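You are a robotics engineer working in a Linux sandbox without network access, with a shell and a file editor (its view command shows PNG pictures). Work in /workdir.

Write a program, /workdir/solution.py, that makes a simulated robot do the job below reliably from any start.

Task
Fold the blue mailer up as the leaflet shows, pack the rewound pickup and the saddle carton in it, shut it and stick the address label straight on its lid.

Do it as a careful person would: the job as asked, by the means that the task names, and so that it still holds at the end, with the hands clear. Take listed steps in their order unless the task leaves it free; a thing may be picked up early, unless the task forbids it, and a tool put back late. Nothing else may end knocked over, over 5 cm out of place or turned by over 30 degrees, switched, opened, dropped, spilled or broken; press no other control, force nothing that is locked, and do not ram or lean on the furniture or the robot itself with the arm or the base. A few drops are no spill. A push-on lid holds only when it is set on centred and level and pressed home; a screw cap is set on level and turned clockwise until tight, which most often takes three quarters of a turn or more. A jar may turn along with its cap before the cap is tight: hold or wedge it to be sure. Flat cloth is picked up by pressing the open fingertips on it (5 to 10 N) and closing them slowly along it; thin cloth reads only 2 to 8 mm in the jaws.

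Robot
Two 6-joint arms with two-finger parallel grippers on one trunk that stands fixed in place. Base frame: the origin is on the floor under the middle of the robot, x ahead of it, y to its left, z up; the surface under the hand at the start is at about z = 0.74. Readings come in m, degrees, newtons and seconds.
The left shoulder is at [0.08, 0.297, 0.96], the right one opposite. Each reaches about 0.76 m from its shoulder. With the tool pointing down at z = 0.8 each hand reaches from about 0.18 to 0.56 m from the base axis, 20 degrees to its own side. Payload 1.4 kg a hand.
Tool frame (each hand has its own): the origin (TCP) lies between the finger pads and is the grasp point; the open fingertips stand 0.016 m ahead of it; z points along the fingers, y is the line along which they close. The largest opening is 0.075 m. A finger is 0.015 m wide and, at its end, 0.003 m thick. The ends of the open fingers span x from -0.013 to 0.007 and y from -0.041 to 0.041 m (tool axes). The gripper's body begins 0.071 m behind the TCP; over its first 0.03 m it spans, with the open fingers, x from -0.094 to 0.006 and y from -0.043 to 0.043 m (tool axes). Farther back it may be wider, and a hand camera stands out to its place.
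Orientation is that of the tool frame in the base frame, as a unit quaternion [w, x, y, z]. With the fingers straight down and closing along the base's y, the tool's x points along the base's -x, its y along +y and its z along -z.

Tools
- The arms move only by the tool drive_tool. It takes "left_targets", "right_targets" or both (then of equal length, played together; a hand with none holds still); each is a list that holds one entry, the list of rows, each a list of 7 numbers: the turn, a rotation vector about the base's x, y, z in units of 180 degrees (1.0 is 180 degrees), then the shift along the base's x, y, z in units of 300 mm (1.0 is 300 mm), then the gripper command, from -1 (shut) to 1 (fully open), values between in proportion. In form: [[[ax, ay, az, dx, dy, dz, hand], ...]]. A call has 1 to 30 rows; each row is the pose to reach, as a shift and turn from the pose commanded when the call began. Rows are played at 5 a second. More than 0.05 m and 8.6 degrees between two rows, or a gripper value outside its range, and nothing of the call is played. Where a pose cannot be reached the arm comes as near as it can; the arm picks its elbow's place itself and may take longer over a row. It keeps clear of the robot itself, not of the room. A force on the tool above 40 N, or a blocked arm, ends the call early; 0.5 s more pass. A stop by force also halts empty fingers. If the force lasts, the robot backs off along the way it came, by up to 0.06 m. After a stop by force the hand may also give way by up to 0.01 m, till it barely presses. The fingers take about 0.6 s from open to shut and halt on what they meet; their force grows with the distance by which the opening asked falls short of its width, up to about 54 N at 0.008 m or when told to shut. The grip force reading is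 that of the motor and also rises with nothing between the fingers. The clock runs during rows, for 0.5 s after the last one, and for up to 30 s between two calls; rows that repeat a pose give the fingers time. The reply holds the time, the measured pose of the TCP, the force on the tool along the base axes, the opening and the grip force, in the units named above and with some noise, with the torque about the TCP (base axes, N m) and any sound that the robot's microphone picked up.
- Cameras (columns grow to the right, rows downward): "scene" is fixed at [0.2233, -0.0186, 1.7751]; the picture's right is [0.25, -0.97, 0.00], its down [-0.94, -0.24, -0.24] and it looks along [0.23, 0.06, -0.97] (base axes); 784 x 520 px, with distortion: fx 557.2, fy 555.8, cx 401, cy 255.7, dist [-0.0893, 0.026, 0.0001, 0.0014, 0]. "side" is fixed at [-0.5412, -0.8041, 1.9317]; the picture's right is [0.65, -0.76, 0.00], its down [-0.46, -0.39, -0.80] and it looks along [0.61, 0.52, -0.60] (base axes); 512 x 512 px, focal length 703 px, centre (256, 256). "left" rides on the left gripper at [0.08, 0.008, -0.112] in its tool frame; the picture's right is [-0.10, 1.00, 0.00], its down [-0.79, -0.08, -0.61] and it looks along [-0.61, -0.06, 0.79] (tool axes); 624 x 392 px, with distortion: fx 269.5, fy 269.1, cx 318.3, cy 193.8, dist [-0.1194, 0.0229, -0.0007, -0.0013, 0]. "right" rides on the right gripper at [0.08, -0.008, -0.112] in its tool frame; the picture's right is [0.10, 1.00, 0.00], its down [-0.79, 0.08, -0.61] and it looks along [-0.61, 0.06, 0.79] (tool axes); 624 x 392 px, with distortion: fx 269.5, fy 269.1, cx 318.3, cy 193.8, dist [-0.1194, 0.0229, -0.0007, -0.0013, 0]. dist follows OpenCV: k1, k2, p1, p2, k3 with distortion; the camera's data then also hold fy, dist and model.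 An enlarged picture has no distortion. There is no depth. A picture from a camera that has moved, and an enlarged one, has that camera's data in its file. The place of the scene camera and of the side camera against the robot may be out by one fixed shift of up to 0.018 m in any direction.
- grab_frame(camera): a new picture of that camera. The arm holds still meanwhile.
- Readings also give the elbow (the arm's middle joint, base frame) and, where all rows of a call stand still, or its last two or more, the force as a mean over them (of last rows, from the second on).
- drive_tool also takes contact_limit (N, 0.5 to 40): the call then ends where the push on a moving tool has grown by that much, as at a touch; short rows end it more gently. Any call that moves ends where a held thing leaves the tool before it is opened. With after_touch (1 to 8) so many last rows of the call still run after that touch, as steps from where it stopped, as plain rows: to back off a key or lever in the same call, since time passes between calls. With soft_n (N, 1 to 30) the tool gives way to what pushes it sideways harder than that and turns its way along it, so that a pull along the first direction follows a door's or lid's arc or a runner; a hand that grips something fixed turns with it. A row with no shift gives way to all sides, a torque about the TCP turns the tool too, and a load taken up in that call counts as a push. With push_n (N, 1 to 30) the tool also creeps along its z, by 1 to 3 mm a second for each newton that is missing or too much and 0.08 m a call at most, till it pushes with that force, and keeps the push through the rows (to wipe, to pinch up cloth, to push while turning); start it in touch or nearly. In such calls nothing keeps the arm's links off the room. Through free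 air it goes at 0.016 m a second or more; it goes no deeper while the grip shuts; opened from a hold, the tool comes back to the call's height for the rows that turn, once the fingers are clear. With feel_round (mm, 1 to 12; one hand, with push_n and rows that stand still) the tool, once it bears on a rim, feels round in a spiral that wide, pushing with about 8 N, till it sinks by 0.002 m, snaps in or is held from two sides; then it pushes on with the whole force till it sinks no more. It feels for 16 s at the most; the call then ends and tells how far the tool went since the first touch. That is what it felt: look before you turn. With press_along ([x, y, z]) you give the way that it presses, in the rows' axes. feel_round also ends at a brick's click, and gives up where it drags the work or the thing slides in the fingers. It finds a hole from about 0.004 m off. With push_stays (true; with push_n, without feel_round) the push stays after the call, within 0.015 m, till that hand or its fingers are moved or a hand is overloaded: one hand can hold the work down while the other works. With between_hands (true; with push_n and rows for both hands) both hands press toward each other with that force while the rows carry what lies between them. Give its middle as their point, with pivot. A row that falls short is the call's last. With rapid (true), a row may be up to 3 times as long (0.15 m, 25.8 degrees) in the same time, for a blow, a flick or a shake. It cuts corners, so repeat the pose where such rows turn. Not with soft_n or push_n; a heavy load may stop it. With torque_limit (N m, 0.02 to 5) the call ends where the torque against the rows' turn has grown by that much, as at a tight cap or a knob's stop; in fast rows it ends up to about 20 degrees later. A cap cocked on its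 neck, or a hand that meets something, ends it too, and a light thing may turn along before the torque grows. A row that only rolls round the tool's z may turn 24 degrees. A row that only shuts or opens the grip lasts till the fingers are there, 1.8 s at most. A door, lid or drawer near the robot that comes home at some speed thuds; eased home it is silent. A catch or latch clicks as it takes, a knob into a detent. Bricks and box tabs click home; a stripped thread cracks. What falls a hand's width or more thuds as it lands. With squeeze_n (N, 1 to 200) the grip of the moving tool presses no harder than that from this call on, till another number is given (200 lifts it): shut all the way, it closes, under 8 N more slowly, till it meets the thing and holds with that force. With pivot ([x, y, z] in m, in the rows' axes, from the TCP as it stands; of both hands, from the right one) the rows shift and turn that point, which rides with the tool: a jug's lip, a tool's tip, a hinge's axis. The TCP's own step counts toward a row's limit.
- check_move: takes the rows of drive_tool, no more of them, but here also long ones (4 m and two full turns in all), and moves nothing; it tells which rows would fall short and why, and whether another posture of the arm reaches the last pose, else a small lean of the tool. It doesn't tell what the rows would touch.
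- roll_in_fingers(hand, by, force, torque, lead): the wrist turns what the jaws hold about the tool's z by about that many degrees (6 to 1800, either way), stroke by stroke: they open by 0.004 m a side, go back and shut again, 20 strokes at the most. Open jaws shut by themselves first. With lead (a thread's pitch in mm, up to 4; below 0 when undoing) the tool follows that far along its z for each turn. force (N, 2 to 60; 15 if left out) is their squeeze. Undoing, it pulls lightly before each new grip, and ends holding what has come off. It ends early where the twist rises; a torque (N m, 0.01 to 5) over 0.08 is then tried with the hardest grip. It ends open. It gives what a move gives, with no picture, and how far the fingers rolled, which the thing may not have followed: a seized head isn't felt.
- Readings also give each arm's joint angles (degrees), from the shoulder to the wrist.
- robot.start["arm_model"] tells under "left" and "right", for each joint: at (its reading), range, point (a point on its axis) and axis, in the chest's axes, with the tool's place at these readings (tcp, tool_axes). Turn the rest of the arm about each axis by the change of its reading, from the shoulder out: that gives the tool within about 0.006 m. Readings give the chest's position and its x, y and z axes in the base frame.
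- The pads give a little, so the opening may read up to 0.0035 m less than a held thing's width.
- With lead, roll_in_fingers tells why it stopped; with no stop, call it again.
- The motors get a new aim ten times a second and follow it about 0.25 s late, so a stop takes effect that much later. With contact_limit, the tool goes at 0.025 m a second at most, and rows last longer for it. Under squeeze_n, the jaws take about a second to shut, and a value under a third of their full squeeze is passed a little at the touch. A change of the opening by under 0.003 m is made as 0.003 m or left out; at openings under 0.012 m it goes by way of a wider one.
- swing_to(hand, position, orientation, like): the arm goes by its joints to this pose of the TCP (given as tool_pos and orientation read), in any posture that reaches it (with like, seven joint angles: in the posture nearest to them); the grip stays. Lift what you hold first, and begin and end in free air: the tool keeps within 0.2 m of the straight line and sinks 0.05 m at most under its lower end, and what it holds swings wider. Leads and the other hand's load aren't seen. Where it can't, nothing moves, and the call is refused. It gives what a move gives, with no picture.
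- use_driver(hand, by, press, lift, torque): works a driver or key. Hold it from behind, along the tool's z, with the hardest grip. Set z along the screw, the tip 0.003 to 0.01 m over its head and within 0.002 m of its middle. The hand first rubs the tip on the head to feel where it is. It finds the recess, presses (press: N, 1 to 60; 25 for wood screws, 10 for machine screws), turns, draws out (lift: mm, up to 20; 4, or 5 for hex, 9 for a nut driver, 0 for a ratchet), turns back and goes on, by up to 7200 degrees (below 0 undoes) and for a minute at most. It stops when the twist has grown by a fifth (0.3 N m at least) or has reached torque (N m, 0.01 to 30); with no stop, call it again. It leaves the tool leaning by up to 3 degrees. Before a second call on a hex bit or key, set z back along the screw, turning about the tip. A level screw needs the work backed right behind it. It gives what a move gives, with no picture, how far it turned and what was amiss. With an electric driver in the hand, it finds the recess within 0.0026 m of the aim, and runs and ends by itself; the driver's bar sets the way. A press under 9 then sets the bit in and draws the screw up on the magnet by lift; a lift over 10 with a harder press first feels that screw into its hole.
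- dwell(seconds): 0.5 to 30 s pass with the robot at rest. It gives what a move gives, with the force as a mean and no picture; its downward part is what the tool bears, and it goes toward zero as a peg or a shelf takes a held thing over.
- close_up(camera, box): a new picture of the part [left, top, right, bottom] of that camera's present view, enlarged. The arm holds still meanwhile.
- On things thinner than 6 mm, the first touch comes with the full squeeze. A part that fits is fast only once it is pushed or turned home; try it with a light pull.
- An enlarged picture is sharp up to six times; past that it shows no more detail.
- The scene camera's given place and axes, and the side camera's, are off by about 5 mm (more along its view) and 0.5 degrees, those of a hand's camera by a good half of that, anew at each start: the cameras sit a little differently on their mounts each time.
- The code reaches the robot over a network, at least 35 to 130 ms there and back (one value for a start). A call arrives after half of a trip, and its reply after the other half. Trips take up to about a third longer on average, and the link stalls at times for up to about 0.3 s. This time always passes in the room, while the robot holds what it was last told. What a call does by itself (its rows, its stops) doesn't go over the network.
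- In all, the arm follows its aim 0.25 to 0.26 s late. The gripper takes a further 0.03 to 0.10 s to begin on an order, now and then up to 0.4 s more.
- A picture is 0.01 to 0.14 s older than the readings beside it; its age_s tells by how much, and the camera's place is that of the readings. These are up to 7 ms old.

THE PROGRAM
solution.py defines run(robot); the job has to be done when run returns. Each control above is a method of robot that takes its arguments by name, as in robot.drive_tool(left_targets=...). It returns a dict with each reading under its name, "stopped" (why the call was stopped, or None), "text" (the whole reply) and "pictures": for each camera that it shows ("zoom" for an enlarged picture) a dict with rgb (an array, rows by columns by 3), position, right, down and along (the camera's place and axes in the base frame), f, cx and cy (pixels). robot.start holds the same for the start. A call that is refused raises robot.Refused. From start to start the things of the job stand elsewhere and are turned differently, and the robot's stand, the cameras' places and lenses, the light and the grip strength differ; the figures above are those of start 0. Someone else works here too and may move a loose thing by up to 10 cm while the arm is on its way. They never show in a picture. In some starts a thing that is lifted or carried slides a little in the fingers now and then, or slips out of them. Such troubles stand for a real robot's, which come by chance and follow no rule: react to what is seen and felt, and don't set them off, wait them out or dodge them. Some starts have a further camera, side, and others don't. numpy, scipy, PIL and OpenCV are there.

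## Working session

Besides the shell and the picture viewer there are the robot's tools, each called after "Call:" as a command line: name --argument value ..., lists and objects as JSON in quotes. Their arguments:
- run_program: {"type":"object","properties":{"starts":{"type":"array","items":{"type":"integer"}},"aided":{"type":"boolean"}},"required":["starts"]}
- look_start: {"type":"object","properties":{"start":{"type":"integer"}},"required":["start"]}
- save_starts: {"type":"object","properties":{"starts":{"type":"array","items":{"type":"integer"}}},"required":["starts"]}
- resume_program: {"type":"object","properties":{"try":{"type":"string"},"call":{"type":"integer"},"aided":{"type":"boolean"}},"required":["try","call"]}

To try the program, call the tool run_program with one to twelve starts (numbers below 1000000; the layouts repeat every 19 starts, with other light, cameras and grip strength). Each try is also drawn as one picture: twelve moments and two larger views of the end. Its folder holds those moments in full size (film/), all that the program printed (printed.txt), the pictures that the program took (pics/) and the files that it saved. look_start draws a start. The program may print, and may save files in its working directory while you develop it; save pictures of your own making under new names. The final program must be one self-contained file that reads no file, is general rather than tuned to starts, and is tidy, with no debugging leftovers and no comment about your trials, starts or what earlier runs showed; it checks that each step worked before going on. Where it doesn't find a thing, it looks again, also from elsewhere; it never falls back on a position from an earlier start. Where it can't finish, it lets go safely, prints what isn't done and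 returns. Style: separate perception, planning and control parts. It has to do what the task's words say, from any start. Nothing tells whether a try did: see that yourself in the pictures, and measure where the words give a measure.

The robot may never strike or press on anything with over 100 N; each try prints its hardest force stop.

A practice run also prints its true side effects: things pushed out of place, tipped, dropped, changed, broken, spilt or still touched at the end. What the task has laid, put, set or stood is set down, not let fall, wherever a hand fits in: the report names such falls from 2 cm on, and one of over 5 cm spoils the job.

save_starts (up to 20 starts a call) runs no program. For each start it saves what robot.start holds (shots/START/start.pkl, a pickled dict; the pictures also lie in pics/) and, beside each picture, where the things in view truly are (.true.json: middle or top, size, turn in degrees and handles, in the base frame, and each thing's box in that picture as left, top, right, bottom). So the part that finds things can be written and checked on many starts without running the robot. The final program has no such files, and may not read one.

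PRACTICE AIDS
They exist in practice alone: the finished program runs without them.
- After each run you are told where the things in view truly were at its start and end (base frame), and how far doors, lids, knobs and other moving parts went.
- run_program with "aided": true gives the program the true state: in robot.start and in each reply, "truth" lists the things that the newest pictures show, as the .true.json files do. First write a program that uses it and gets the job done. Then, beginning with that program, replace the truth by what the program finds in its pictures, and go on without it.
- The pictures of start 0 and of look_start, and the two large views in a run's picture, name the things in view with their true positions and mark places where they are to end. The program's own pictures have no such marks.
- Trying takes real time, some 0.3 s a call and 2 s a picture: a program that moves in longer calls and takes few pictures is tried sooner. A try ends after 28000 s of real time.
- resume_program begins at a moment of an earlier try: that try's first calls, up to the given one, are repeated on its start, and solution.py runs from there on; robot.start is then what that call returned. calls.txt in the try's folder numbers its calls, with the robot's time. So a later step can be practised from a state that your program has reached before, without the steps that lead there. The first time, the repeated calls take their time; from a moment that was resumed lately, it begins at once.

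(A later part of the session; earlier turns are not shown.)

```bash
cd /workdir && cat src/70_job.py
```

```text
# ======================================================================================
# The job: finding things, moving about, holding and shifting the mailer
# ======================================================================================

CALIBRATION_POSES = [(0, 0, 0, 0, 170), (25, 30, 80, -30, 110), (-20, -30, 70, 30, 120), (30, -25, -20, 0, 100),
                     (-15, 30, -70, 20, 120), (20, 0, -100, -20, 130), (-25, 0, 20, 40, 90), (35, 10, 110, 0, 90)]
LOOKOUTS = ((400, 250, 990), (400, 60, 990))
HAUNTS = {"leaflet": ((660, 0), 220, np.arange(-110, -69, 3)), "feeder": ((450, -330), 220, np.arange(-150, -29, 6))}


class Worker:
    """What all steps share: what is known of the things, and moves through free air."""

    def __init__(self, robot):
        self.rig = Rig(robot)
        self.room = Room()
        self.mailer = Mailer(pose(WORK_AREA))
        self.doubts = dict.fromkeys(PANELS, 1.0)
        self.fast = {}
        self.things = {}
        self.packed = {}
        self.pins = {}

    def note(self, name, frame):
        self.things[name], self.room.blocks[name] = frame, obstacle(name, frame)

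    def outlooks(self):
        """Pictures of the whole table: from above with the arms out of the way, then from each hand."""
        rig = self.rig
        for hand in HANDS:
            self.park(hand, FULL_OPENING)
        yield rig.look("scene")
        for hand in HANDS:
            for x, y, z in LOOKOUTS:
                self.go(hand, natural_pose(rig.arms[hand], (x, -SIDE[hand] * y, z), 20), FULL_OPENING)
                yield rig.look(hand)
                yield rig.look("scene")
            self.park(hand, FULL_OPENING)

    def find(self, name, *haunts):
        """Look for a thing in some regions (middle, reach, yaws), from one place after another."""
        for view in self.outlooks():
            for haunt in haunts:
                frame = find_figure(view, FIGURES[name], *haunt)
                if frame is not None:
                    return frame
        raise Trouble(f"the {name} is not to be seen")

    def survey(self):
        """Find the table's edges and the things on it."""
        self.room = Room(self.room.blocks, *table_edges(next(self.outlooks())))
        for name, haunt in HAUNTS.items():
            self.note(name, self.find(name, haunt))
        for name in ITEMS:
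            self.note(name, self.find(name, ((400, self.room.left_edge - 230), 240, np.arange(0, 180, 8))))

    def calibration_pose(self, hand, pitch, sideways, roll, x, height):
        """A pose from which a hand's camera sees the flat blank, as near to a given attitude as there is room for."""
        arm, s = self.rig.arms[hand], SIDE[hand]
        for share in np.arange(1, 0, -0.1):
            position = np.maximum(self.mailer.point(x, 30, height + 40 * (1 - share)), (340 - 40 * share, -np.inf, 0))
            tip = natural_pose(arm, position, share * pitch, share * sideways * s, share * roll * s)
            q, slack = arm.solve(tip)
            balls = arm.balls(q[None], FULL_OPENING)
            if slack > 4 and self.room.slack(balls, self.mailer)[0] > 12 and (balls[0, :, 2] - BALL_RADII).min() > TABLE + 60:
                return tip
        return None

    def calibrate(self):
        """Look at the flat blank from all round, to learn what the arms' readings and the cameras' data are off by."""
        rig, calibration = self.rig, self.rig.calibration

        def sight(view, reach):
            found = read_blank(view, self.mailer.point(0, 0), reach, yaw_of(self.mailer.frame) + np.arange(-8, 9, 2))
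            calibration.sightings += [(view, found[1])] if found else []
            return found

        self.mailer = Mailer(self.find("blank", ((330, 0), 240, np.arange(-150, -29, 3))))
        for hand in HANDS:
            self.park(hand, FULL_OPENING)
        self.mailer = Mailer((sight(rig.look("scene", self.mailer.point(0, 60), 260), 21) or [self.mailer.frame])[0])
        for hand in HANDS:
            for tip in (self.calibration_pose(hand, *wish) for wish in CALIBRATION_POSES):
                if tip is not None:
                    self.go(hand, tip, FULL_OPENING)
                    view = rig.look(hand)
                    calibration.fingertips[hand] += [(view, *found) for found in open_fingertips(view)]
                    sight(view, 45)
            self.park(hand, FULL_OPENING)
        if min(sum(view.hand == hand for view, _ in calibration.sightings) for hand in HANDS) < 4:
            raise Setback("the blank was not seen often enough")
        self.mailer = Mailer(calibration.solve(self.mailer.frame))

    def fit(self, view, mailer):
        """Take the mailer as a picture has it; gives whether it was made out near a guess."""
        solid = np.concatenate([view.arms] + [spheres_in(name, mailer.frame @ berth) for name, berth in self.packed.items()])
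        doubts = {name: max(doubt, 2 + 3 * (mailer.angles[name] > 8)) for name, doubt in self.doubts.items()}
        fast = self.fast | ({} if mailer.angles["base"] else {"base": 0})
        guess = mailer.moved(flat_pose(*mailer.frame[:2, 3], yaw_of(mailer.frame), TABLE)).folded(fast)
        sight = see_mailer(view, guess, solid, doubts | dict.fromkeys(fast, 1e-6))
        if sight.good:
            self.mailer = sight.levelled(self.rig.tip(view.hand)[:3, 3] if view.hand else mailer.point(0, 0)).folded(fast)
            self.doubts = sight.doubts
        return sight.good

    def observe(self, camera):
        rig = self.rig
        return self.fit(rig.look(camera) if camera in HANDS else rig.look(camera, self.mailer.point(0, 20, 40), 230), self.mailer)

    def check(self, hand, shift=np.inf):
        """Make sure that the mailer is as it is believed to be, by a hand's camera or else from above."""
        was = self.mailer.frame
        if not self.observe(hand) and not self.observe("scene"):
            raise Setback("the mailer is not as expected")
        if np.linalg.norm((self.mailer.frame - was)[:2, 3]) + 1.5 * np.linalg.norm(turn_between(was, self.mailer.frame)) > shift:
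            raise Setback("the mailer has moved")

    def locate(self):
        """Find the mailer wherever it is, with all its loose creases in doubt."""
        self.doubts = dict.fromkeys(PANELS, 12.0)
        for view in self.outlooks():
            frame = search_figure(view, card_figure(self.mailer), self.mailer.point(0, 0), 180, yaw_of(self.mailer.frame) + np.arange(-60, 61, 4))[0]
            view = view if view.hand else self.rig.look("scene", apply(frame, (0, 20, 40)), 230)
            if self.fit(view, self.mailer) or self.fit(view, self.mailer.moved(frame)):
                return
        raise Trouble("the mailer cannot be made out")

    def go(self, hand, goal, opening):
        rig = self.rig
        for _ in range(3):
            self.come_free(hand)
            start = rig.tip(hand), rig.grip[hand]
            if rig.follow(hand, plan_route(rig.arms[hand], self.room, self.mailer, start, (goal, opening), rig.balls(OTHER[hand]))):
                return
        raise Trouble(f"the {hand} arm does not get through")

    def draw_back(self, hand, distances, enough):
        """Move a hand back or up by the least of some distances that gives it enough room, or else the most room."""
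        rig, arm = self.rig, self.rig.arms[hand]
        tip = rig.tip(hand)
        poses = np.array([pose(away * unit(up * Z - tip[:3, 2])) @ tip for away in distances for up in (1, 0, 4)])
        q, reach = arm.solve(poses)
        slack = np.where(reach > 2, self.room.slack(arm.balls(q, rig.grip[hand]), self.mailer, others=rig.balls(OTHER[hand])), -99)
        if slack.max() > -1:
            rig.follow(hand, [Stop(poses[np.argmax(np.minimum(slack, enough))], self.mailer, rig.grip[hand], speed=70)])

    def come_free(self, hand):
        """Draw the fingers back if they may be touching the card."""
        if self.room.slack(self.rig.balls(hand), self.mailer)[0] < -1:
            self.draw_back(hand, (20, 40, 60), 4)

    def let_go(self):
        """Take both hands off the mailer and up, without trusting what is believed of it."""
        for hand in HANDS:
            self.unpin(hand)
            if self.rig.tip(hand)[2, 3] < self.mailer.top() + 40:
                self.draw_back(hand, (130, 100, 70, 40), 0)

    def park(self, hand, opening=0.0):
        self.unpin(hand)
        goal = natural_pose(self.rig.arms[hand], (300, -SIDE[hand] * 430, 1000), 14)
        if np.linalg.norm((goal - self.rig.tip(hand))[:3, 3]) > 30:
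            self.go(hand, goal, opening)

    def unpin(self, hand):
        if hand in self.pins:
            self.rig.follow(hand, self.pins.pop(hand)[1:])


class Handler(Worker):
    """Carries out the ways of doing a step, with the other hand holding the mailer."""

    def make_room(self, hand, stops):
        """Take the other hand away if it is near these stops."""
        if OTHER[hand] not in self.pins and gaps(swept(self.rig.arms[hand], stops[::2]), self.rig.balls(OTHER[hand])).min() < 35:
            self.park(OTHER[hand])

    def pinning(self, hand):
        """The spheres of the other arm if it holds the card down."""
        return self.rig.balls(OTHER[hand]) if OTHER[hand] in self.pins else None

    def still_helps(self, way, stops):
        """Whether the other hand presses the card down well enough for a way's stops where it is."""
        rig, hand = self.rig, OTHER[way.hand]
        old, arm = self.pins.get(hand, [None])[0], rig.arms[way.hand]
        return (old and any(np.linalg.norm(old.mailer.point(x, y) - old.pose[:3, 3]) < 12 for x, y, _ in way.spots)
                and all(self.room.slack(rig.balls(hand), stop.mailer, old.touch)[0] > -3 for stop in stops[::2])
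                and plan_stroke(arm, self.room, stops) + 1 > plan_stroke(arm, self.room, stops, rig.balls(hand)))

    def help_with(self, way):
        """Have the other hand hold the mailer as a way needs it, or go out of the way."""
        hand, stops = OTHER[way.hand], sum(way.strokes(self.mailer), [])
        if not way.spots and not way.holds:
            self.park(hand)
        elif not self.still_helps(way, in_place(stops)):
            help_ = best_help(self.rig.arms, self.room, way, stops)[1]
            if help_ is None:
                raise Setback("no way to hold the mailer")
            for either in HANDS:
                self.unpin(either)
            self.pin(hand, help_) if way.spots else self.hold(help_)

    def pin(self, hand, pin):
        self.approach(hand, [Stop(pose(15 * Z) @ pin.pose, self.mailer)])
        pin = pin.at(self.mailer.frame)
        self.rig.follow(hand, [Stop(pin.pose, self.mailer, 0, -Z, speed=30), pin])
        self.pins[hand] = [pin, Stop(pin.pose, self.mailer, speed=40), Stop(pose(15 * Z) @ pin.pose, self.mailer)]

    def hold(self, way):
        """Have a hand do a way's strokes but for leaving the card."""
        self.approach(way.hand, sum(self.choose([way])[1], []))
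        take, there, back = self.choose([way])[1]
        self.take_up(way.hand, take)
        self.play(way.hand, there, hold=3)
        self.pins[way.hand] = (take + there)[-1:] + back

    def choose(self, ways, others=None):
        """The best of some ways and its strokes."""
        cost, way, strokes = best_way(self.rig.arms, self.room, self.mailer, ways, others)
        if way is None:
            raise Setback("no way to reach the card")
        return way, strokes

    def way_for(self, *steps):
        """The way to do the first of some steps, after sliding the mailer to a better place if need be."""
        for attempt in range(5):
            cost, way, _ = best_way(self.rig.arms, self.room, self.mailer, steps[0](self.mailer), helped=True)
            if cost < 6 + 2 * attempt or attempt == 4:
                break
            goal = place_for(self.rig.arms, self.room, self.mailer, steps)
            slide = None if goal is None or np.allclose(goal, self.mailer.frame) else self.carrying(holding_ways(self.mailer), goal)
            if slide is None:
                break
            self.perform(slide)
        if way is None:
            raise Setback("no place for the mailer where the card can be reached")
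        return way

    def carrying(self, ways, goal):
        """The best of some grips, with the mailer slid to a place or as near to it as one grip allows."""
        for share in (1, 0.75, 0.5, 0.3) if goal is not None else ():
            part_way = blend(self.mailer.frame, goal, share)
            way = best_way(self.rig.arms, self.room, self.mailer, [carried(way, part_way) for way in ways])[1]
            if way:
                return way
        return None

    def approach(self, hand, stops):
        """Bring a hand to the first of some stops and look at the mailer from there."""
        self.unpin(hand)
        self.make_room(hand, stops)
        self.go(hand, stops[0].pose, stops[0].opening)
        self.check(hand, 24)

    def take_up(self, hand, stops):
        """Play the stops that take up the card; if they end in a grip, make sure that it is between the fingers."""
        was = self.mailer
        self.play(hand, stops, hold=4)
        if stops[-1].opening == 0 < stops[0].opening and self.rig.opening(hand) < 1:
            self.play(hand, stops[::-1])
            self.expect(was)
            raise Setback("the fingers missed the card")

    def play(self, hand, stops, hold=1):
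        if stops:
            self.rig.follow(hand, stops, hold)
            self.expect(stops[-1].mailer)

    def push(self, hand, stops):
        self.rig.push(hand, stops)
        self.expect(stops[-1].mailer)

    def expect(self, mailer):
        self.doubts |= {name: 12.0 for name in PANELS if abs(mailer.angles[name] - self.mailer.angles[name]) > 4}
        self.mailer = mailer

    def perform(self, way, seconds=0, finish=None):
        """Take up the card, bend it, hold it so for a while or finish it off, and leave it."""
        hand, other = way.hand, OTHER[way.hand]
        if way.lifts and self.mailer.rise(way.lifts) < 6:
            self.perform(self.choose(pry_ways(self.mailer, way.lifts))[0])
            if self.mailer.rise(way.lifts) < 4:
                raise Setback(f"the {way.lifts} did not come off the table")
        slides = not np.allclose(way.strokes(self.mailer)[-1][-1].mailer.frame, self.mailer.frame)
        self.unpin(hand)
        self.help_with(way)
        self.approach(hand, sum(self.choose([way], None if slides else self.pinning(hand))[1], []))
        take, there, back = self.choose([way], None if slides else self.pinning(hand))[1]
        self.take_up(hand, take)
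        if slides:
            self.park(other)
        self.push(hand, there) if way.pushes else self.play(hand, there)
        if seconds:
            self.rig.wait(seconds)
        if finish:
            finish(hand, there[-1])
        self.play(hand, back)
        self.check(hand)

    def achieve(self, aim, done, step, tries=4):
        """Do a step until its aim is reached; after a setback, take stock first."""
        for _ in range(tries):
            if done():
                return
            try:
                step()
            except Setback as setback:
                print(f"Trying again to {aim}: {setback}.")
                self.let_go()
                self.locate()
        if not done():
            raise Trouble(f"could not {aim}")


# ======================================================================================
# The job: folding, packing and labelling
# ======================================================================================

class Packer(Handler):
    """Picks up the things that are to be packed and sets them down."""

    def spot(self, name, camera, reach=30, yaws=np.arange(-24, 25, 8)):
        """Look for a thing round where it was, and take it as this camera has it; gives whether it was seen."""
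        was = self.things[name]
        frame = find_figure(self.rig.look(camera), FIGURES[name], was[:3, 3], reach, yaw_of(was) + yaws)
        if frame is not None:
            self.note(name, frame)
        return frame is not None

    def search(self, name):
        """Find a thing that is not where it was."""
        self.note(name, self.find(name, *((self.things[name][:3, 3], reach, np.arange(0, 180, 8)) for reach in (130, 400))))
        self.stow(name)

    def stow(self, name):
        """Count a thing as packed if it lies within the box's walls."""
        berth = inverse(self.mailer.frame) @ self.things[name]
        if self.fast and (np.abs(apply(berth, box_corners(SIZES[name]))[:, :2]) < (HALF_WIDTH + 4, HALF_DEPTH + 8)).all():
            self.packed[name] = berth
            del self.room.blocks[name]

    def picks(self, name):
        """The ways in which a thing can be picked up where it lies, once the mailer is out of the way."""
        elsewhere = self.mailer.moved(pose((2000, 0, TABLE)))
        return [way for way in pick_ways(name, self.things[name]) if best_way(self.rig.arms, self.room, elsewhere, [way])[1]]

    def holds(self, hand, name):
        return abs(self.rig.opening(hand) + 1 - SIZES[name][1]) < 3.5

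    def fetch(self, way):
        """Grip a thing where the hand's camera sees it and lift it; gives its pose in the hand."""
        hand, (name, was, pitch, roll, _) = way.hand, way.details
        above = way.strokes(self.mailer)[0][0]
        self.park(OTHER[hand])
        self.unpin(hand)
        self.go(hand, above.pose, above.opening)
        if self.spot(name, hand) and np.linalg.norm((self.things[name] - was)[:3, 3]) < 15:
            take, lift, _ = pick_stroke(self.mailer, name, self.things[name], pitch, roll)
            self.play(hand, take, hold=4)
            self.play(hand, lift)
            if self.holds(hand, name):
                return inverse(take[-1].pose) @ self.things[name]
            self.play(hand, take[::-1])
        self.search(name)
        raise Setback(f"the {name} was not where it had been")

    def transfer(self, way):
        """Take a thing to its place."""
        hand, arm, name = way.hand, self.rig.arms[way.hand], way.details[0]
        in_hand, (_, (_, *there), back) = self.fetch(way), way.strokes(self.mailer)
        del self.room.blocks[name]
        arm.load = apply(in_hand, box_corners(np.maximum(np.subtract(SIZES[name], 18), 0), (0, 0, 12))[::2])
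        self.go(hand, there[0].pose, there[0].opening)
        arm.load = NO_LOAD
        if not back[0].apart and self.observe(hand):
            there, back = ([stop.at(self.mailer.frame) for stop in stops] for stops in (there, back))
        self.play(hand, there)
        arrived = self.holds(hand, name)
        self.play(hand, back[:1], hold=3)
        self.play(hand, back[1:])
        placed = back[0].pose @ in_hand
        self.note(name, flat_pose(*placed[:2, 3], yaw_of(placed), TABLE))
        if not arrived:
            self.search(name)
            raise Setback(f"the {name} slipped out of the fingers")
        self.stow(name)

    def better_places(self, name):
        """Places to set a thing aside, if it lies where the work will be."""
        now = max(FAR_ENOUGH - distance_from_work(self.mailer, self.things[name]), 0) / 12
        return [place for place in parking_places(self.rig.arms["left"], self.room, self.mailer, name) if place[1] < now - 2.5]

    def clear_table(self):
        for name in sorted(ITEMS, key=lambda name: distance_from_work(self.mailer, self.things[name])):
            self.achieve(f"set the {name} aside", lambda: not self.better_places(name),
                         lambda: self.transfer(self.choose(transfer_ways(self.picks(name), self.better_places(name)[:40:2]))[0]))

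    def pack(self):
        def step(name):
            picks = self.picks(name)
            return lambda mailer: transfer_ways(picks, berths(mailer, name))

        for name in ITEMS:
            self.achieve(f"pack the {name}", lambda: name in self.packed,
                         lambda: self.transfer(self.way_for(*(step(name) for name in ITEMS if name not in self.packed))), 5)


class Job(Packer):
    """The steps of the leaflet."""

    def get_ready(self):
        self.survey()
        self.achieve("calibrate", lambda: self.rig.arms["left"].zero_error.any(), self.calibrate, 3)
        self.survey()

    def fold(self, name, least, steps, seconds, tries=3):
        """Bend a crease, in the first of some steps' ways, until it rests at an angle."""
        self.achieve(f"fold the {name}", lambda: self.mailer.angles[name] > least, lambda: self.perform(self.way_for(*steps), seconds), tries)

    def raise_walls(self):
        self.fold("back", 32, (raise_ways, lay_ways), 8, 5)
        self.achieve("raise the front wall", lambda: self.mailer.angles["front"] > 28 and self.mailer.angles["base"] < 10, self.lay_down, 5)
        self.fold("front", 72, (front_ways, overfold_ways), 15)
        self.fold("back", 70, (overfold_ways,), 15)

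    def lay_down(self):
        if self.mailer.angles["base"] < 10:
            self.perform(self.way_for(tip_ways))
        ways = lay_ways(self.mailer)
        goal = place_for(self.rig.arms, self.room, ways[0].strokes(self.mailer)[-1][-1].mailer, [front_ways, overfold_ways])
        self.perform(self.carrying(ways, goal) or self.choose(ways)[0])

    def fold_ears(self):
        for side, wall in itertools.product(HANDS, ("back", "front")):
            self.fold(f"{side} {wall} ear", 72, (functools.partial(ear_ways, wall=wall, side=side),), 4)

    def roll_sides(self):
        for side in HANDS:
            self.achieve(f"latch the {side} wall", lambda: f"{side} inner" in self.fast, functools.partial(self.roll_side, side))
        self.fast |= {"front": 89.5, "back": 91}

    def roll_side(self, side):
        steps = [functools.partial(ways, side=side) for ways in (stand_ways, roll_ways)]
        if self.mailer.angles[f"{side} outer"] < 25:
            self.perform(self.way_for(*steps), 4)
        self.perform(self.way_for(steps[1]), finish=functools.partial(self.latch, side))

    def latch(self, side, hand, pinch):
        """Pinch a rolled wall so that its tab lies over the slot; then lightly, and slide down it to drag the tab in."""
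        def at(down, opening, force=0.0):
            return Stop(pose(-down * Z) @ pinch.pose, self.mailer, opening, -force * Z, speed=30)

        rig, clicks = self.rig, self.rig.clicks
        for squeeze in (11, 9, 14):
            rig.follow(hand, [at(0, 0)], 5)
            rig.follow(hand, [at(0, 15)], 3)
            rig.follow(hand, [at(0, 0)], 8, squeeze_n=squeeze)
            for force in (10, 15, 20, 25):
                rig.follow(hand, [at(force / 2.5, 0, force)], 2)
                if pinch.pose[2, 3] - rig.tip(hand)[2, 3] > 10:
                    break
            rig.follow(hand, [at(14, 0), at(14, 15), at(0, 15)], squeeze_n=200)
            if rig.clicks > clicks:
                self.fast |= dict.fromkeys(side_parts(side), 90)
                return

    def fold_flaps(self):
        self.fold("tuck", 50, (tuck_ways,), 4)
        for side in HANDS:
            self.fold(f"{side} wing", 80, (functools.partial(wing_ways, side=side),), 4)

    def is_shut(self):
        return self.mailer.angles["lid"] > 85

    def shut_lid(self):
        def step():
            if self.mailer.angles["lid"] < 66:
                peels = self.peels()
                self.perform(self.way_for(shut_ways, lambda mailer: stick_ways(mailer, peels)), 3)
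            self.perform(self.choose(press_ways(self.mailer, [(0, -30, 0)]))[0])

        self.achieve("shut the lid", self.is_shut, step)
        self.fast |= {name: 90 for name in ("left wing", "right wing")}

    def peels(self):
        """The ways in which the label can be peeled off the feeder."""
        ways = peel_ways(self.things["feeder"] @ pose(LABEL_ON_FEEDER))
        return [way for way in ways if best_way(self.rig.arms, self.room, self.mailer, [way])[1]]

    def peel(self, grip):
        def strokes():
            return peel_stroke(self.mailer, self.things["feeder"] @ pose(LABEL_ON_FEEDER), grip)

        self.park("left")
        self.go("right", strokes()[0][0].pose, strokes()[0][0].opening)
        if not self.spot("feeder", "right", 15, np.arange(-6, 7, 3)):
            self.note("feeder", self.find("feeder", HAUNTS["feeder"]))
            raise Setback("the label was not where it had been")
        take, there, back = strokes()
        self.play("right", take, hold=4)
        self.play("right", there + back)

    def label_amiss(self, expected):
        """How the label is off a pose in the mailer's frame, seen from above; None if it is not near there."""
        view, by_hand = self.rig.look("scene", self.mailer.point(0, 0, 60), 130), self.mailer
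        self.fit(view, by_hand)
        box, self.mailer = self.mailer.frame, by_hand.folded(self.mailer.angles)
        found = find_figure(view, label_figure(expected), box[:3, 3], 30, yaw_of(box) + np.arange(-20, 21, 4))
        return None if found is None else flat_pose(*(inverse(box) @ found)[:2, 3], yaw_of(inverse(box) @ found), 0)

    def stick_label(self):
        peels = self.peels()
        way = self.way_for(lambda mailer: stick_ways(mailer, peels))
        self.peel(*way.details)
        self.approach("right", way.strokes(self.mailer)[0])
        amiss = self.label_amiss(hanging_label(*way.details, 30))
        if amiss is None:
            raise Setback("the label did not come along")
        take, there, back = self.choose([Way("right", 0, stick_stroke, *way.details, amiss)])[1]
        self.play("right", take + there)
        self.pins["right"] = there[-1:] + back
        self.pin("left", best_help(self.rig.arms, self.room, way, there[-1:] + back)[1])
        self.unpin("right")
        self.labelled = True

    def label(self):
        self.labelled = False
        self.achieve("stick the label on", lambda: self.labelled, self.stick_label)
        rows = [(LABEL_ON_LID[0], y, opening) for opening in (0, 38) for y in np.linspace(35, -33, 6)]
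        self.perform(self.choose(press_ways(self.mailer, rows))[0])

    def finish(self):
        """With the hands clear, see that the lid stays shut and that the label is on it."""
        for _ in range(3):
            self.let_go()
            self.locate()
            if self.is_shut():
                break
            self.shut_lid()
        amiss = self.label_amiss(pose(LABEL_ON_LID))
        if not self.is_shut() or amiss is None or abs(yaw_of(amiss)) > 6:
            raise Trouble("the lid does not stay shut" if not self.is_shut() else "the label is not straight on the lid")


def run(robot):
    job = Job(robot)
    steps = {"find the things": job.get_ready, "clear the table": job.clear_table, "raise the front and back walls": job.raise_walls,
             "fold the ears in": job.fold_ears, "roll the side walls over": job.roll_sides, "pack": job.pack,
             "fold the tuck and the wings": job.fold_flaps, "shut the lid": job.shut_lid, "stick the label on": job.label,
             "check the parcel": job.finish}
    try:
        for name, step in list(steps.items()):
            step()
            del steps[name]
        print("The mailer is packed, shut and labelled.")
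    except (Trouble, robot.Refused) as trouble:
        print(f"Stopped: {trouble}. Not done: {'; '.join(steps)}.")
        job.let_go()
```

```bash
cd /workdir && cat src/10_geometry.py src/20_things.py src/30_arm.py
```

```text
"""Fold a roll-end mailer, pack two things in it, shut it and label it.

Lengths are in millimetres, joint angles in radians and all other angles in degrees.
The mailer's own frame has X to the right, Y from the front wall to the lid and Z up.
"""
import copy
import functools
import itertools
import re

import cv2
import numpy as np
from scipy.optimize import least_squares
from scipy.sparse.csgraph import dijkstra
from scipy.spatial.transform import Rotation

X, Y, Z = np.eye(3)
HANDS = ("left", "right")
OTHER = {"left": "right", "right": "left"}
SIDE = {"left": -1, "right": 1}


class Trouble(Exception):
    """A step cannot be done."""


class Setback(Trouble):
    """A step did not work, but may when it is planned afresh."""


# ======================================================================================
# Geometry
# ======================================================================================

def sin(degrees):
    return np.sin(np.radians(degrees))


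def cos(degrees):
    return np.cos(np.radians(degrees))


def unit(v):
    v = np.asarray(v, float)
    return v / np.linalg.norm(v, axis=-1, keepdims=True)


def turn(axis, degrees):
    return cv2.Rodrigues(unit(axis) * np.radians(degrees))[0]


def pose(position=(0, 0, 0), axes=np.eye(3)):
    position, axes = np.asarray(position, float), np.asarray(axes, float)
    frame = np.zeros(np.broadcast_shapes(position.shape[:-1], axes.shape[:-2]) + (4, 4))
    frame[..., :3, :3], frame[..., :3, 3], frame[..., 3, 3] = axes, position, 1
    return frame


def small_motion(x):
    """The pose for a shift x[:3] and a rotation vector x[3:6] in degrees."""
    return pose(x[:3], cv2.Rodrigues(np.radians(np.array(x[3:6], float)))[0])


def flat_pose(x, y, yaw, z):
    return pose((x, y, z), turn(Z, yaw))


def yaw_of(frame):
    return np.degrees(np.arctan2(frame[1, 0], frame[0, 0]))


def wrap(angle, period=360):
    return (angle + period / 2) % period - period / 2


def apply(frame, points):
    return np.asarray(points, float) @ frame[:3, :3].T + frame[:3, 3]


def inverse(frame):
    return np.linalg.inv(frame)


def turn_between(a, b):
    """The rotation vector, in degrees, that takes the axes of pose a to those of pose b."""
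    return np.degrees(Rotation.from_matrix(b[..., :3, :3] @ np.swapaxes(a[..., :3, :3], -1, -2)).as_rotvec())


def blend(a, b, share):
    axes = cv2.Rodrigues(np.radians(turn_between(a, b)) * share)[0] @ a[:3, :3]
    return pose(a[:3, 3] * (1 - share) + b[:3, 3] * share, axes)


def arc(centre, radius, first, last, count):
    return [(centre[0] + radius * cos(a), centre[1] + radius * sin(a)) for a in np.linspace(first, last, count)]


def rectangle(x0, x1, y0, y1):
    return [(x0, y0), (x1, y0), (x1, y1), (x0, y1)]


# ======================================================================================
# Models of the things
# ======================================================================================

TABLE = 740.0
CARD = 2.6
HALF_WIDTH, HALF_DEPTH, WALL = 83.3, 51.5, 58.0
LID_END = 209.4
FULL_FOLD = 141.0
SIZES = {"pickup": (92, 19, 16), "carton": (72, 44, 17), "feeder": (120, 118, 75), "label": (60, 80, 0)}
ITEMS = ("carton", "pickup")
LID_TOP = 60.5
LABEL_ON_FEEDER, LABEL_ON_LID = (0, -42.7, 75), (22, 1, LID_TOP)
LEAFLET_SLOPE = 58.0


class Panel:
    """A flat piece of the blank: its outline there, and the crease that joins it to its parent."""

    def __init__(self, parent, hinge, outward, outline):
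        self.parent = parent
        self.hinge = np.array([*hinge, CARD / 2])
        self.outward = np.array([*outward, 0.0])
        self.axis = np.cross(self.outward, Z)
        self.outline = np.array(outline, float)
        if cv2.contourArea(self.outline.astype(np.float32), oriented=True) < 0:
            self.outline = self.outline[::-1]
        hull = cv2.convexHull(self.outline.astype(np.float32))[:, 0].astype(float)
        along = unit(np.roll(hull, -1, 0) - hull)
        self.normals = np.c_[along[:, 1], -along[:, 0]]
        self.limits = (self.normals * hull).sum(1)
        on_crease = np.abs((self.outline - hinge) @ outward) < 1
        self.stiffness = 0.021 * np.ptp(self.outline[on_crease] @ self.axis[:2]) if parent else 0.0


def cut_panels():
    def mirrored(half):
        return half + [(-x, y) for x, y in half[::-1] if x > 0.01]

    panels = {
        "base": Panel(None, (0, HALF_DEPTH), (0, -1), rectangle(-HALF_WIDTH, HALF_WIDTH, -HALF_DEPTH, HALF_DEPTH)),
        "front": Panel("base", (0, -HALF_DEPTH), (0, -1),
                       mirrored(arc((0, -109.6), 11, 90, 0, 5) + [(80, -109.6), (80, -HALF_DEPTH)])),
        "back": Panel("base", (0, HALF_DEPTH), (0, 1), rectangle(-80, 80, HALF_DEPTH, 109.4)),
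        "lid": Panel("back", (0, 109.4), (0, 1), rectangle(-72.5, 72.5, 109.4, 209.4)),
        "tuck": Panel("lid", (0, 209.4), (0, 1), mirrored([(67.3, 209.4)] + arc((46.3, 240.3), 21, 0, 90, 5))),
    }
    ear = [(80, 55), (123.5, 55), (127.5, 59), (127.5, 92), (102, 106), (80, 107.3)]
    wing = [(72.5, 112.5), (79, 113.5), (86, 116.5), (94.5, 122.3), (103, 130.5), (113, 143.5), (121, 155),
            (121, 185.5), (72.5, 202.5)]
    for name, s in SIDE.items():
        def add(part, parent, hinge_x, outline):
            panels[f"{name} {part}"] = Panel(parent, (s * hinge_x, 0), (s, 0), [(s * x, y) for x, y in outline])
        add("front ear", "front", 80, [(x, -y) for x, y in ear])
        add("back ear", "back", 80, ear)
        add("outer", "base", HALF_WIDTH, rectangle(HALF_WIDTH, 141.3, -52.9, 52.9))
        add("top", f"{name} outer", 141.3, rectangle(141.3, 148.1, -48.7, 48.7))
        add("inner", f"{name} top", 148.1, [(148.1, -48.4), (204.3, -45.8), (204.3, 45.8), (148.1, 48.4)])
        add("wing", "lid", 72, wing)
    return panels


PANELS = cut_panels()
CREASES = [name for name in PANELS if name != "base"]
EARS = {wall: [f"{side} {wall} ear" for side in SIDE] for wall in ("front", "back")}


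class Mailer:
    """The mailer's place on the table and the angle of each crease; the base's angle tips it back over its rear edge."""

    def __init__(self, frame, angles=None):
        self.frame = frame
        self.angles = dict.fromkeys(PANELS, 0.0) | (angles or {})
        self.frames = None

    def folded(self, angles):
        return Mailer(self.frame, self.angles | angles)

    def moved(self, frame):
        return Mailer(frame, self.angles)

    def panel_frames(self):
        """For each panel, the pose that takes its points from the flat blank to the room."""
        if self.frames is None:
            self.frames = {}
            for name, panel in PANELS.items():
                axes = turn(panel.axis, self.angles[name])
                self.frames[name] = self.frames.get(panel.parent, self.frame) @ pose(panel.hinge - axes @ panel.hinge, axes)
        return self.frames

    def point(self, x, y, z=0.0):
        return apply(self.frame, (x, y, z))

    def top(self):
        frames = self.panel_frames()
        return max((panel.outline @ frames[name][2, :2]).max() + frames[name][2, 3] for name, panel in PANELS.items()) + CARD

    def rise(self, name):
        """How high above the table the underside of a panel's free edge is."""
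        panel = PANELS[name]
        edge = panel.outline[np.argmax(panel.outline @ panel.outward[:2])]
        return apply(self.panel_frames()[name], (*edge, 0))[2] - self.frame[2, 3]

    def direction(self, x, y, z=0.0):
        return self.frame[:3, :3] @ (x, y, z)

    def torque(self, name, angle):
        """What it takes, in N mm, to bend a crease from where it rests to this angle."""
        return PANELS[name].stiffness * np.clip(angle - self.angles[name] + 3, 0, angle / 2 + 6)

    def sprung_back(self, angles, held=False):
        """The mailer after creases were bent to these angles and let go: they keep about half."""
        share = 0.58 if held else 0.52
        return self.folded({name: max(self.angles[name], share * angle - 3) for name, angle in angles.items()})

    def distances(self, points, names=PANELS, within=np.inf):
        """How far each point is from the nearest of these panels; exact up to the given distance."""
        frames = self.panel_frames()
        nearest = np.full(len(points), np.inf, points.dtype)
        for name in names:
            panel, frame = PANELS[name], frames[name].astype(points.dtype)
            above = np.abs(points @ frame[:3, 2] - frame[:3, 3] @ frame[:3, 2] - CARD / 2) - CARD / 2
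            near = np.flatnonzero(above < within)
            flat = frame[:3, :2].T @ (points[near] - frame[:3, 3]).T
            beside = (panel.normals.astype(points.dtype) @ flat - panel.limits.astype(points.dtype)[:, None]).max(0)
            nearest[near] = np.minimum(nearest[near], np.hypot(np.maximum(beside, 0), np.maximum(above[near], 0)))
        return nearest


class Block:
    """A box-shaped thing or obstacle; the frame's origin is its middle."""

    def __init__(self, frame, size):
        self.frame, self.size = frame, np.array(size, float)
        self.top = frame[2, 3] + np.abs(frame[2, :3]) @ self.size / 2

    def distances(self, points):
        frame = self.frame.astype(points.dtype)
        beyond = np.abs(frame[:3, :3].T @ (points - frame[:3, 3]).T) - self.size.astype(points.dtype)[:, None] / 2
        return np.sqrt((np.maximum(beyond, 0) ** 2).sum(0)) + np.minimum(beyond.max(0), 0)


def obstacle(name, frame):
    """The block that a thing fills, from its pose on the table."""
    if name == "leaflet":
        return Block(frame @ pose(axes=turn(X, LEAFLET_SLOPE)) @ pose((0, 151, -60)), (440, 302, 120))
    if name == "feeder":
        return Block(frame @ pose((0, -12, 37.5)), (120, 142, 75))
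    return Block(frame @ pose((0, 0, SIZES[name][2] / 2)), SIZES[name])


def spheres_in(name, frame):
    """Spheres (x, y, z, radius) that roughly fill a thing that is to be packed."""
    length, width, height = SIZES[name]
    middles = itertools.product(np.linspace(8 - length / 2, length / 2 - 8, 7), np.linspace(8 - width / 2, width / 2 - 8, 3), [height / 2])
    return np.c_[apply(frame, list(middles)), np.full(21, 12.0)]


# ======================================================================================
# Model of the arms
# ======================================================================================

FINGER_TIP = 16.0
FULL_OPENING = 75.0
SHOULDER_OUT, UPPER_ARM, FOREARM, WRIST, HAND_LENGTH, HAND_OFFSET = 20.0, 264.0, 252.24, 74.0, 166.3, 44.0
FOREARM_BEND = np.radians(13.76)
REAL_JOINTS = [0, 1, 3, 4, 5, 6]
JOINT_STIFFNESS = np.array([78e3, 78e3, 78e3, 11e3, 11e3, 11e3])
DOWN = np.diag([-1.0, 1.0, -1.0])
TIP_IN_TOOL = pose((0, 0, FINGER_TIP))
PLATFORM = Block(pose((0, 0, 868)), (330, 900, 50))


def spin(axis, angles):
    """Rotation matrices about the x, y or z axis (0, 1 or 2) for an array of angles in radians."""
    i, j = (axis + 1) % 3, (axis + 2) % 3
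    matrix = np.zeros(np.shape(angles) + (3, 3))
    matrix[..., axis, axis] = 1
    matrix[..., i, i] = matrix[..., j, j] = np.cos(angles)
    matrix[..., j, i], matrix[..., i, j] = np.sin(angles), -np.sin(angles)
    return matrix


def finger_balls():
    """Spheres (x, y, z, radius) that fill both shut fingers, in the frame between the fingertips."""
    balls = []
    for back, thick, heel in ((1.5, 3, -5.5), (6, 3.6, -9), (12, 4.2, -14), (19, 5, -20), (27, 6.5, -27),
                              (36, 11, -33), (47, 15, -42), (60, 20, -56), (74, 22, -82)):
        for x in np.linspace(heel, 7 - thick / 2, max(2, int((7 - heel) / max(thick, 7)) + 1)):
            balls += [(x, s * (0.045 * back + thick / 2), -back, thick / 2) for s in (-1, 1)]
    return balls


FINGER_BALLS = finger_balls()
NO_LOAD = np.tile((-44.0, 0, -135), (4, 1))
HAND_BALLS = np.array(FINGER_BALLS
                      + [(x, y, -104, 15) for x in np.linspace(-81, -7, 4) for y in np.linspace(-30, 30, 4)]
                      + [(-44, 0, -z, 32) for z in (135, 160, 181)] + [(-84, 0, -130, 14)]
                      + [(x, 0, -139, 8) for x in (0, 20, 40, 60)] + [(87, 0, -138, 22)] + [(*at, 13) for at in NO_LOAD])
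SPREAD = np.sign(HAND_BALLS[:, 1]) * (np.arange(len(HAND_BALLS)) < len(FINGER_BALLS)) / 2
LINKS = ((40, 5), (38, 7), (34, 3), (39, 2), (30, 2))
BALL_RADII = np.concatenate([HAND_BALLS[:, 3]] + [np.full(count, radius) for radius, count in LINKS]).astype(np.float32)
BALL_BACK = np.r_[-HAND_BALLS[:, 2], np.full(len(BALL_RADII) - len(HAND_BALLS), 200)].astype(np.float32)


class Arm:
    """Kinematics of one arm. Poses are those of the point between the fingertips."""

    def __init__(self, name, model, chest):
        self.name = name
        self.mirror = -SIDE[name]
        points = 1000 * (np.array(model["point"]) + chest)
        self.root = np.array([points[0, 0], points[0, 1], points[1, 2]])
        self.limits = np.radians(np.array(model["range"])[REAL_JOINTS])
        self.zero_error = np.zeros(6)
        self.load = NO_LOAD

    def skeleton(self, q):
        """Shoulder, elbow, wrist and hand joints, the wrist's axes and the fingertips' pose."""
        heading = spin(2, -self.mirror * q[..., 0])
        upper = q[..., 1]
        fore = upper + q[..., 2] - FOREARM_BEND
        pitch = upper + q[..., 2] + q[..., 3]
        shoulder = self.root + SHOULDER_OUT * heading[..., 0]
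        elbow = shoulder + UPPER_ARM * (heading @ spin(1, upper))[..., 2]
        wrist = elbow + FOREARM * (heading @ spin(1, fore))[..., 2]
        wrist_axes = heading @ spin(1, pitch - np.pi)
        hand = wrist - WRIST * wrist_axes[..., 2]
        axes = wrist_axes @ spin(0, self.mirror * (q[..., 4] - np.pi / 2)) @ spin(2, self.mirror * q[..., 5]) @ DOWN
        tip = pose(hand + axes @ (HAND_OFFSET, 0, HAND_LENGTH + FINGER_TIP), axes)
        return shoulder, elbow, wrist, hand, wrist_axes, tip

    def forward(self, q):
        return self.skeleton(q)[-1]

    def solve(self, tip):
        """Joint angles for poses of the fingertips, and how many degrees they stay within the limits."""
        axes = tip[..., :3, :3]
        hand = tip[..., :3, 3] - axes @ (HAND_OFFSET, 0, HAND_LENGTH + FINGER_TIP) - self.root
        heading = np.arctan2(hand[..., 1], hand[..., 0])
        local = spin(2, -heading) @ axes @ DOWN
        tilt = np.arctan2(local[..., 0, 2], local[..., 2, 2])
        yaw = np.arcsin(np.clip(-local[..., 1, 2], -1, 1))
        roll = np.arctan2(local[..., 1, 0], local[..., 1, 1])
        out = np.hypot(hand[..., 0], hand[..., 1]) - SHOULDER_OUT + WRIST * np.sin(tilt)
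        up = hand[..., 2] + WRIST * np.cos(tilt)
        stretch = (out ** 2 + up ** 2 - UPPER_ARM ** 2 - FOREARM ** 2) / (2 * UPPER_ARM * FOREARM)
        bend = np.arccos(np.clip(stretch, -1, 1))
        upper = np.arctan2(out, up) - np.arctan2(FOREARM * np.sin(bend), UPPER_ARM + FOREARM * np.cos(bend))
        elbow = bend + FOREARM_BEND
        q = np.stack([-self.mirror * heading, upper, elbow, tilt + np.pi - upper - elbow,
                      self.mirror * yaw + np.pi / 2, self.mirror * roll], -1)
        slack = np.degrees(np.minimum(q - self.limits[:, 0], self.limits[:, 1] - q).min(-1))
        slack = np.minimum(slack, np.degrees(np.minimum(bend, np.pi / 2 - np.abs(yaw))) - 12)
        return q, np.where(stretch < 1, slack, -90)

    def sag(self, q):
        """How far each joint gives under the arm's weight beyond what its motor reads."""
        shoulder, elbow, wrist, hand, axes, tip = self.skeleton(q)
        gripper = tip[..., :3, 3] + tip[..., :3, :3] @ (-42, 0, -116)
        loads = [((shoulder + elbow) / 2, 1.4), ((elbow + wrist) / 2, 1.0), ((wrist + hand) / 2, 0.45),
                 (hand, 0.4), (gripper, 0.7)]

        def moment(joint, axis, carried):
            return sum((np.cross(at - joint, -0.00981 * mass * Z) * axis).sum(-1) for at, mass in carried)

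        give = np.zeros(q.shape)
        give[..., 1] = 0.07 * moment(shoulder, axes[..., 1], loads)
        give[..., 3] = 0.6 * moment(wrist, axes[..., 1], loads[2:])
        give[..., 4] = 0.35 * moment(hand, self.mirror * axes[..., 0], loads[4:])
        return np.radians(give)

    def true_joints(self, motor):
        return motor + self.zero_error + self.sag(motor)

    def motor_joints(self, q):
        return q - self.zero_error - self.sag(q)

    def lead(self, q, force):
        """How far the motors must aim beyond these angles for the fingertips to press with a force."""
        moves = self.forward(q + 1e-4 * np.eye(6))[:, :3, 3] - self.forward(q)[:3, 3]
        return moves @ force / 1e-4 / JOINT_STIFFNESS

    def balls(self, q, opening):
        """Centres of the spheres (BALL_RADII) that fill the fingers, the hand, its load and the arm."""
        shoulder, elbow, wrist, hand, axes, tip = self.skeleton(q)
        local = np.r_[HAND_BALLS[:-len(NO_LOAD), :3], self.load] + np.multiply.outer(opening, SPREAD)[..., None] * Y
        centres = [tip[..., None, :3, 3] + local @ np.swapaxes(tip[..., :3, :3], -1, -2)]
        ahead = axes[..., 0]
        hump = elbow + 58 * np.cross(unit(wrist - elbow), axes[..., 1])
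        ends = ((shoulder, elbow), (hump, wrist), (wrist, hand), (hand + 40 * ahead, hand + 68 * ahead),
                (wrist + 30 * ahead, wrist + 60 * ahead))
        for (a, b), (_, count) in zip(ends, LINKS):
            share = np.linspace(0, 1, count)[:, None]
            centres.append(a[..., None, :] * (1 - share) + b[..., None, :] * share)
        return np.concatenate(centres, -2).astype(np.float32)
```

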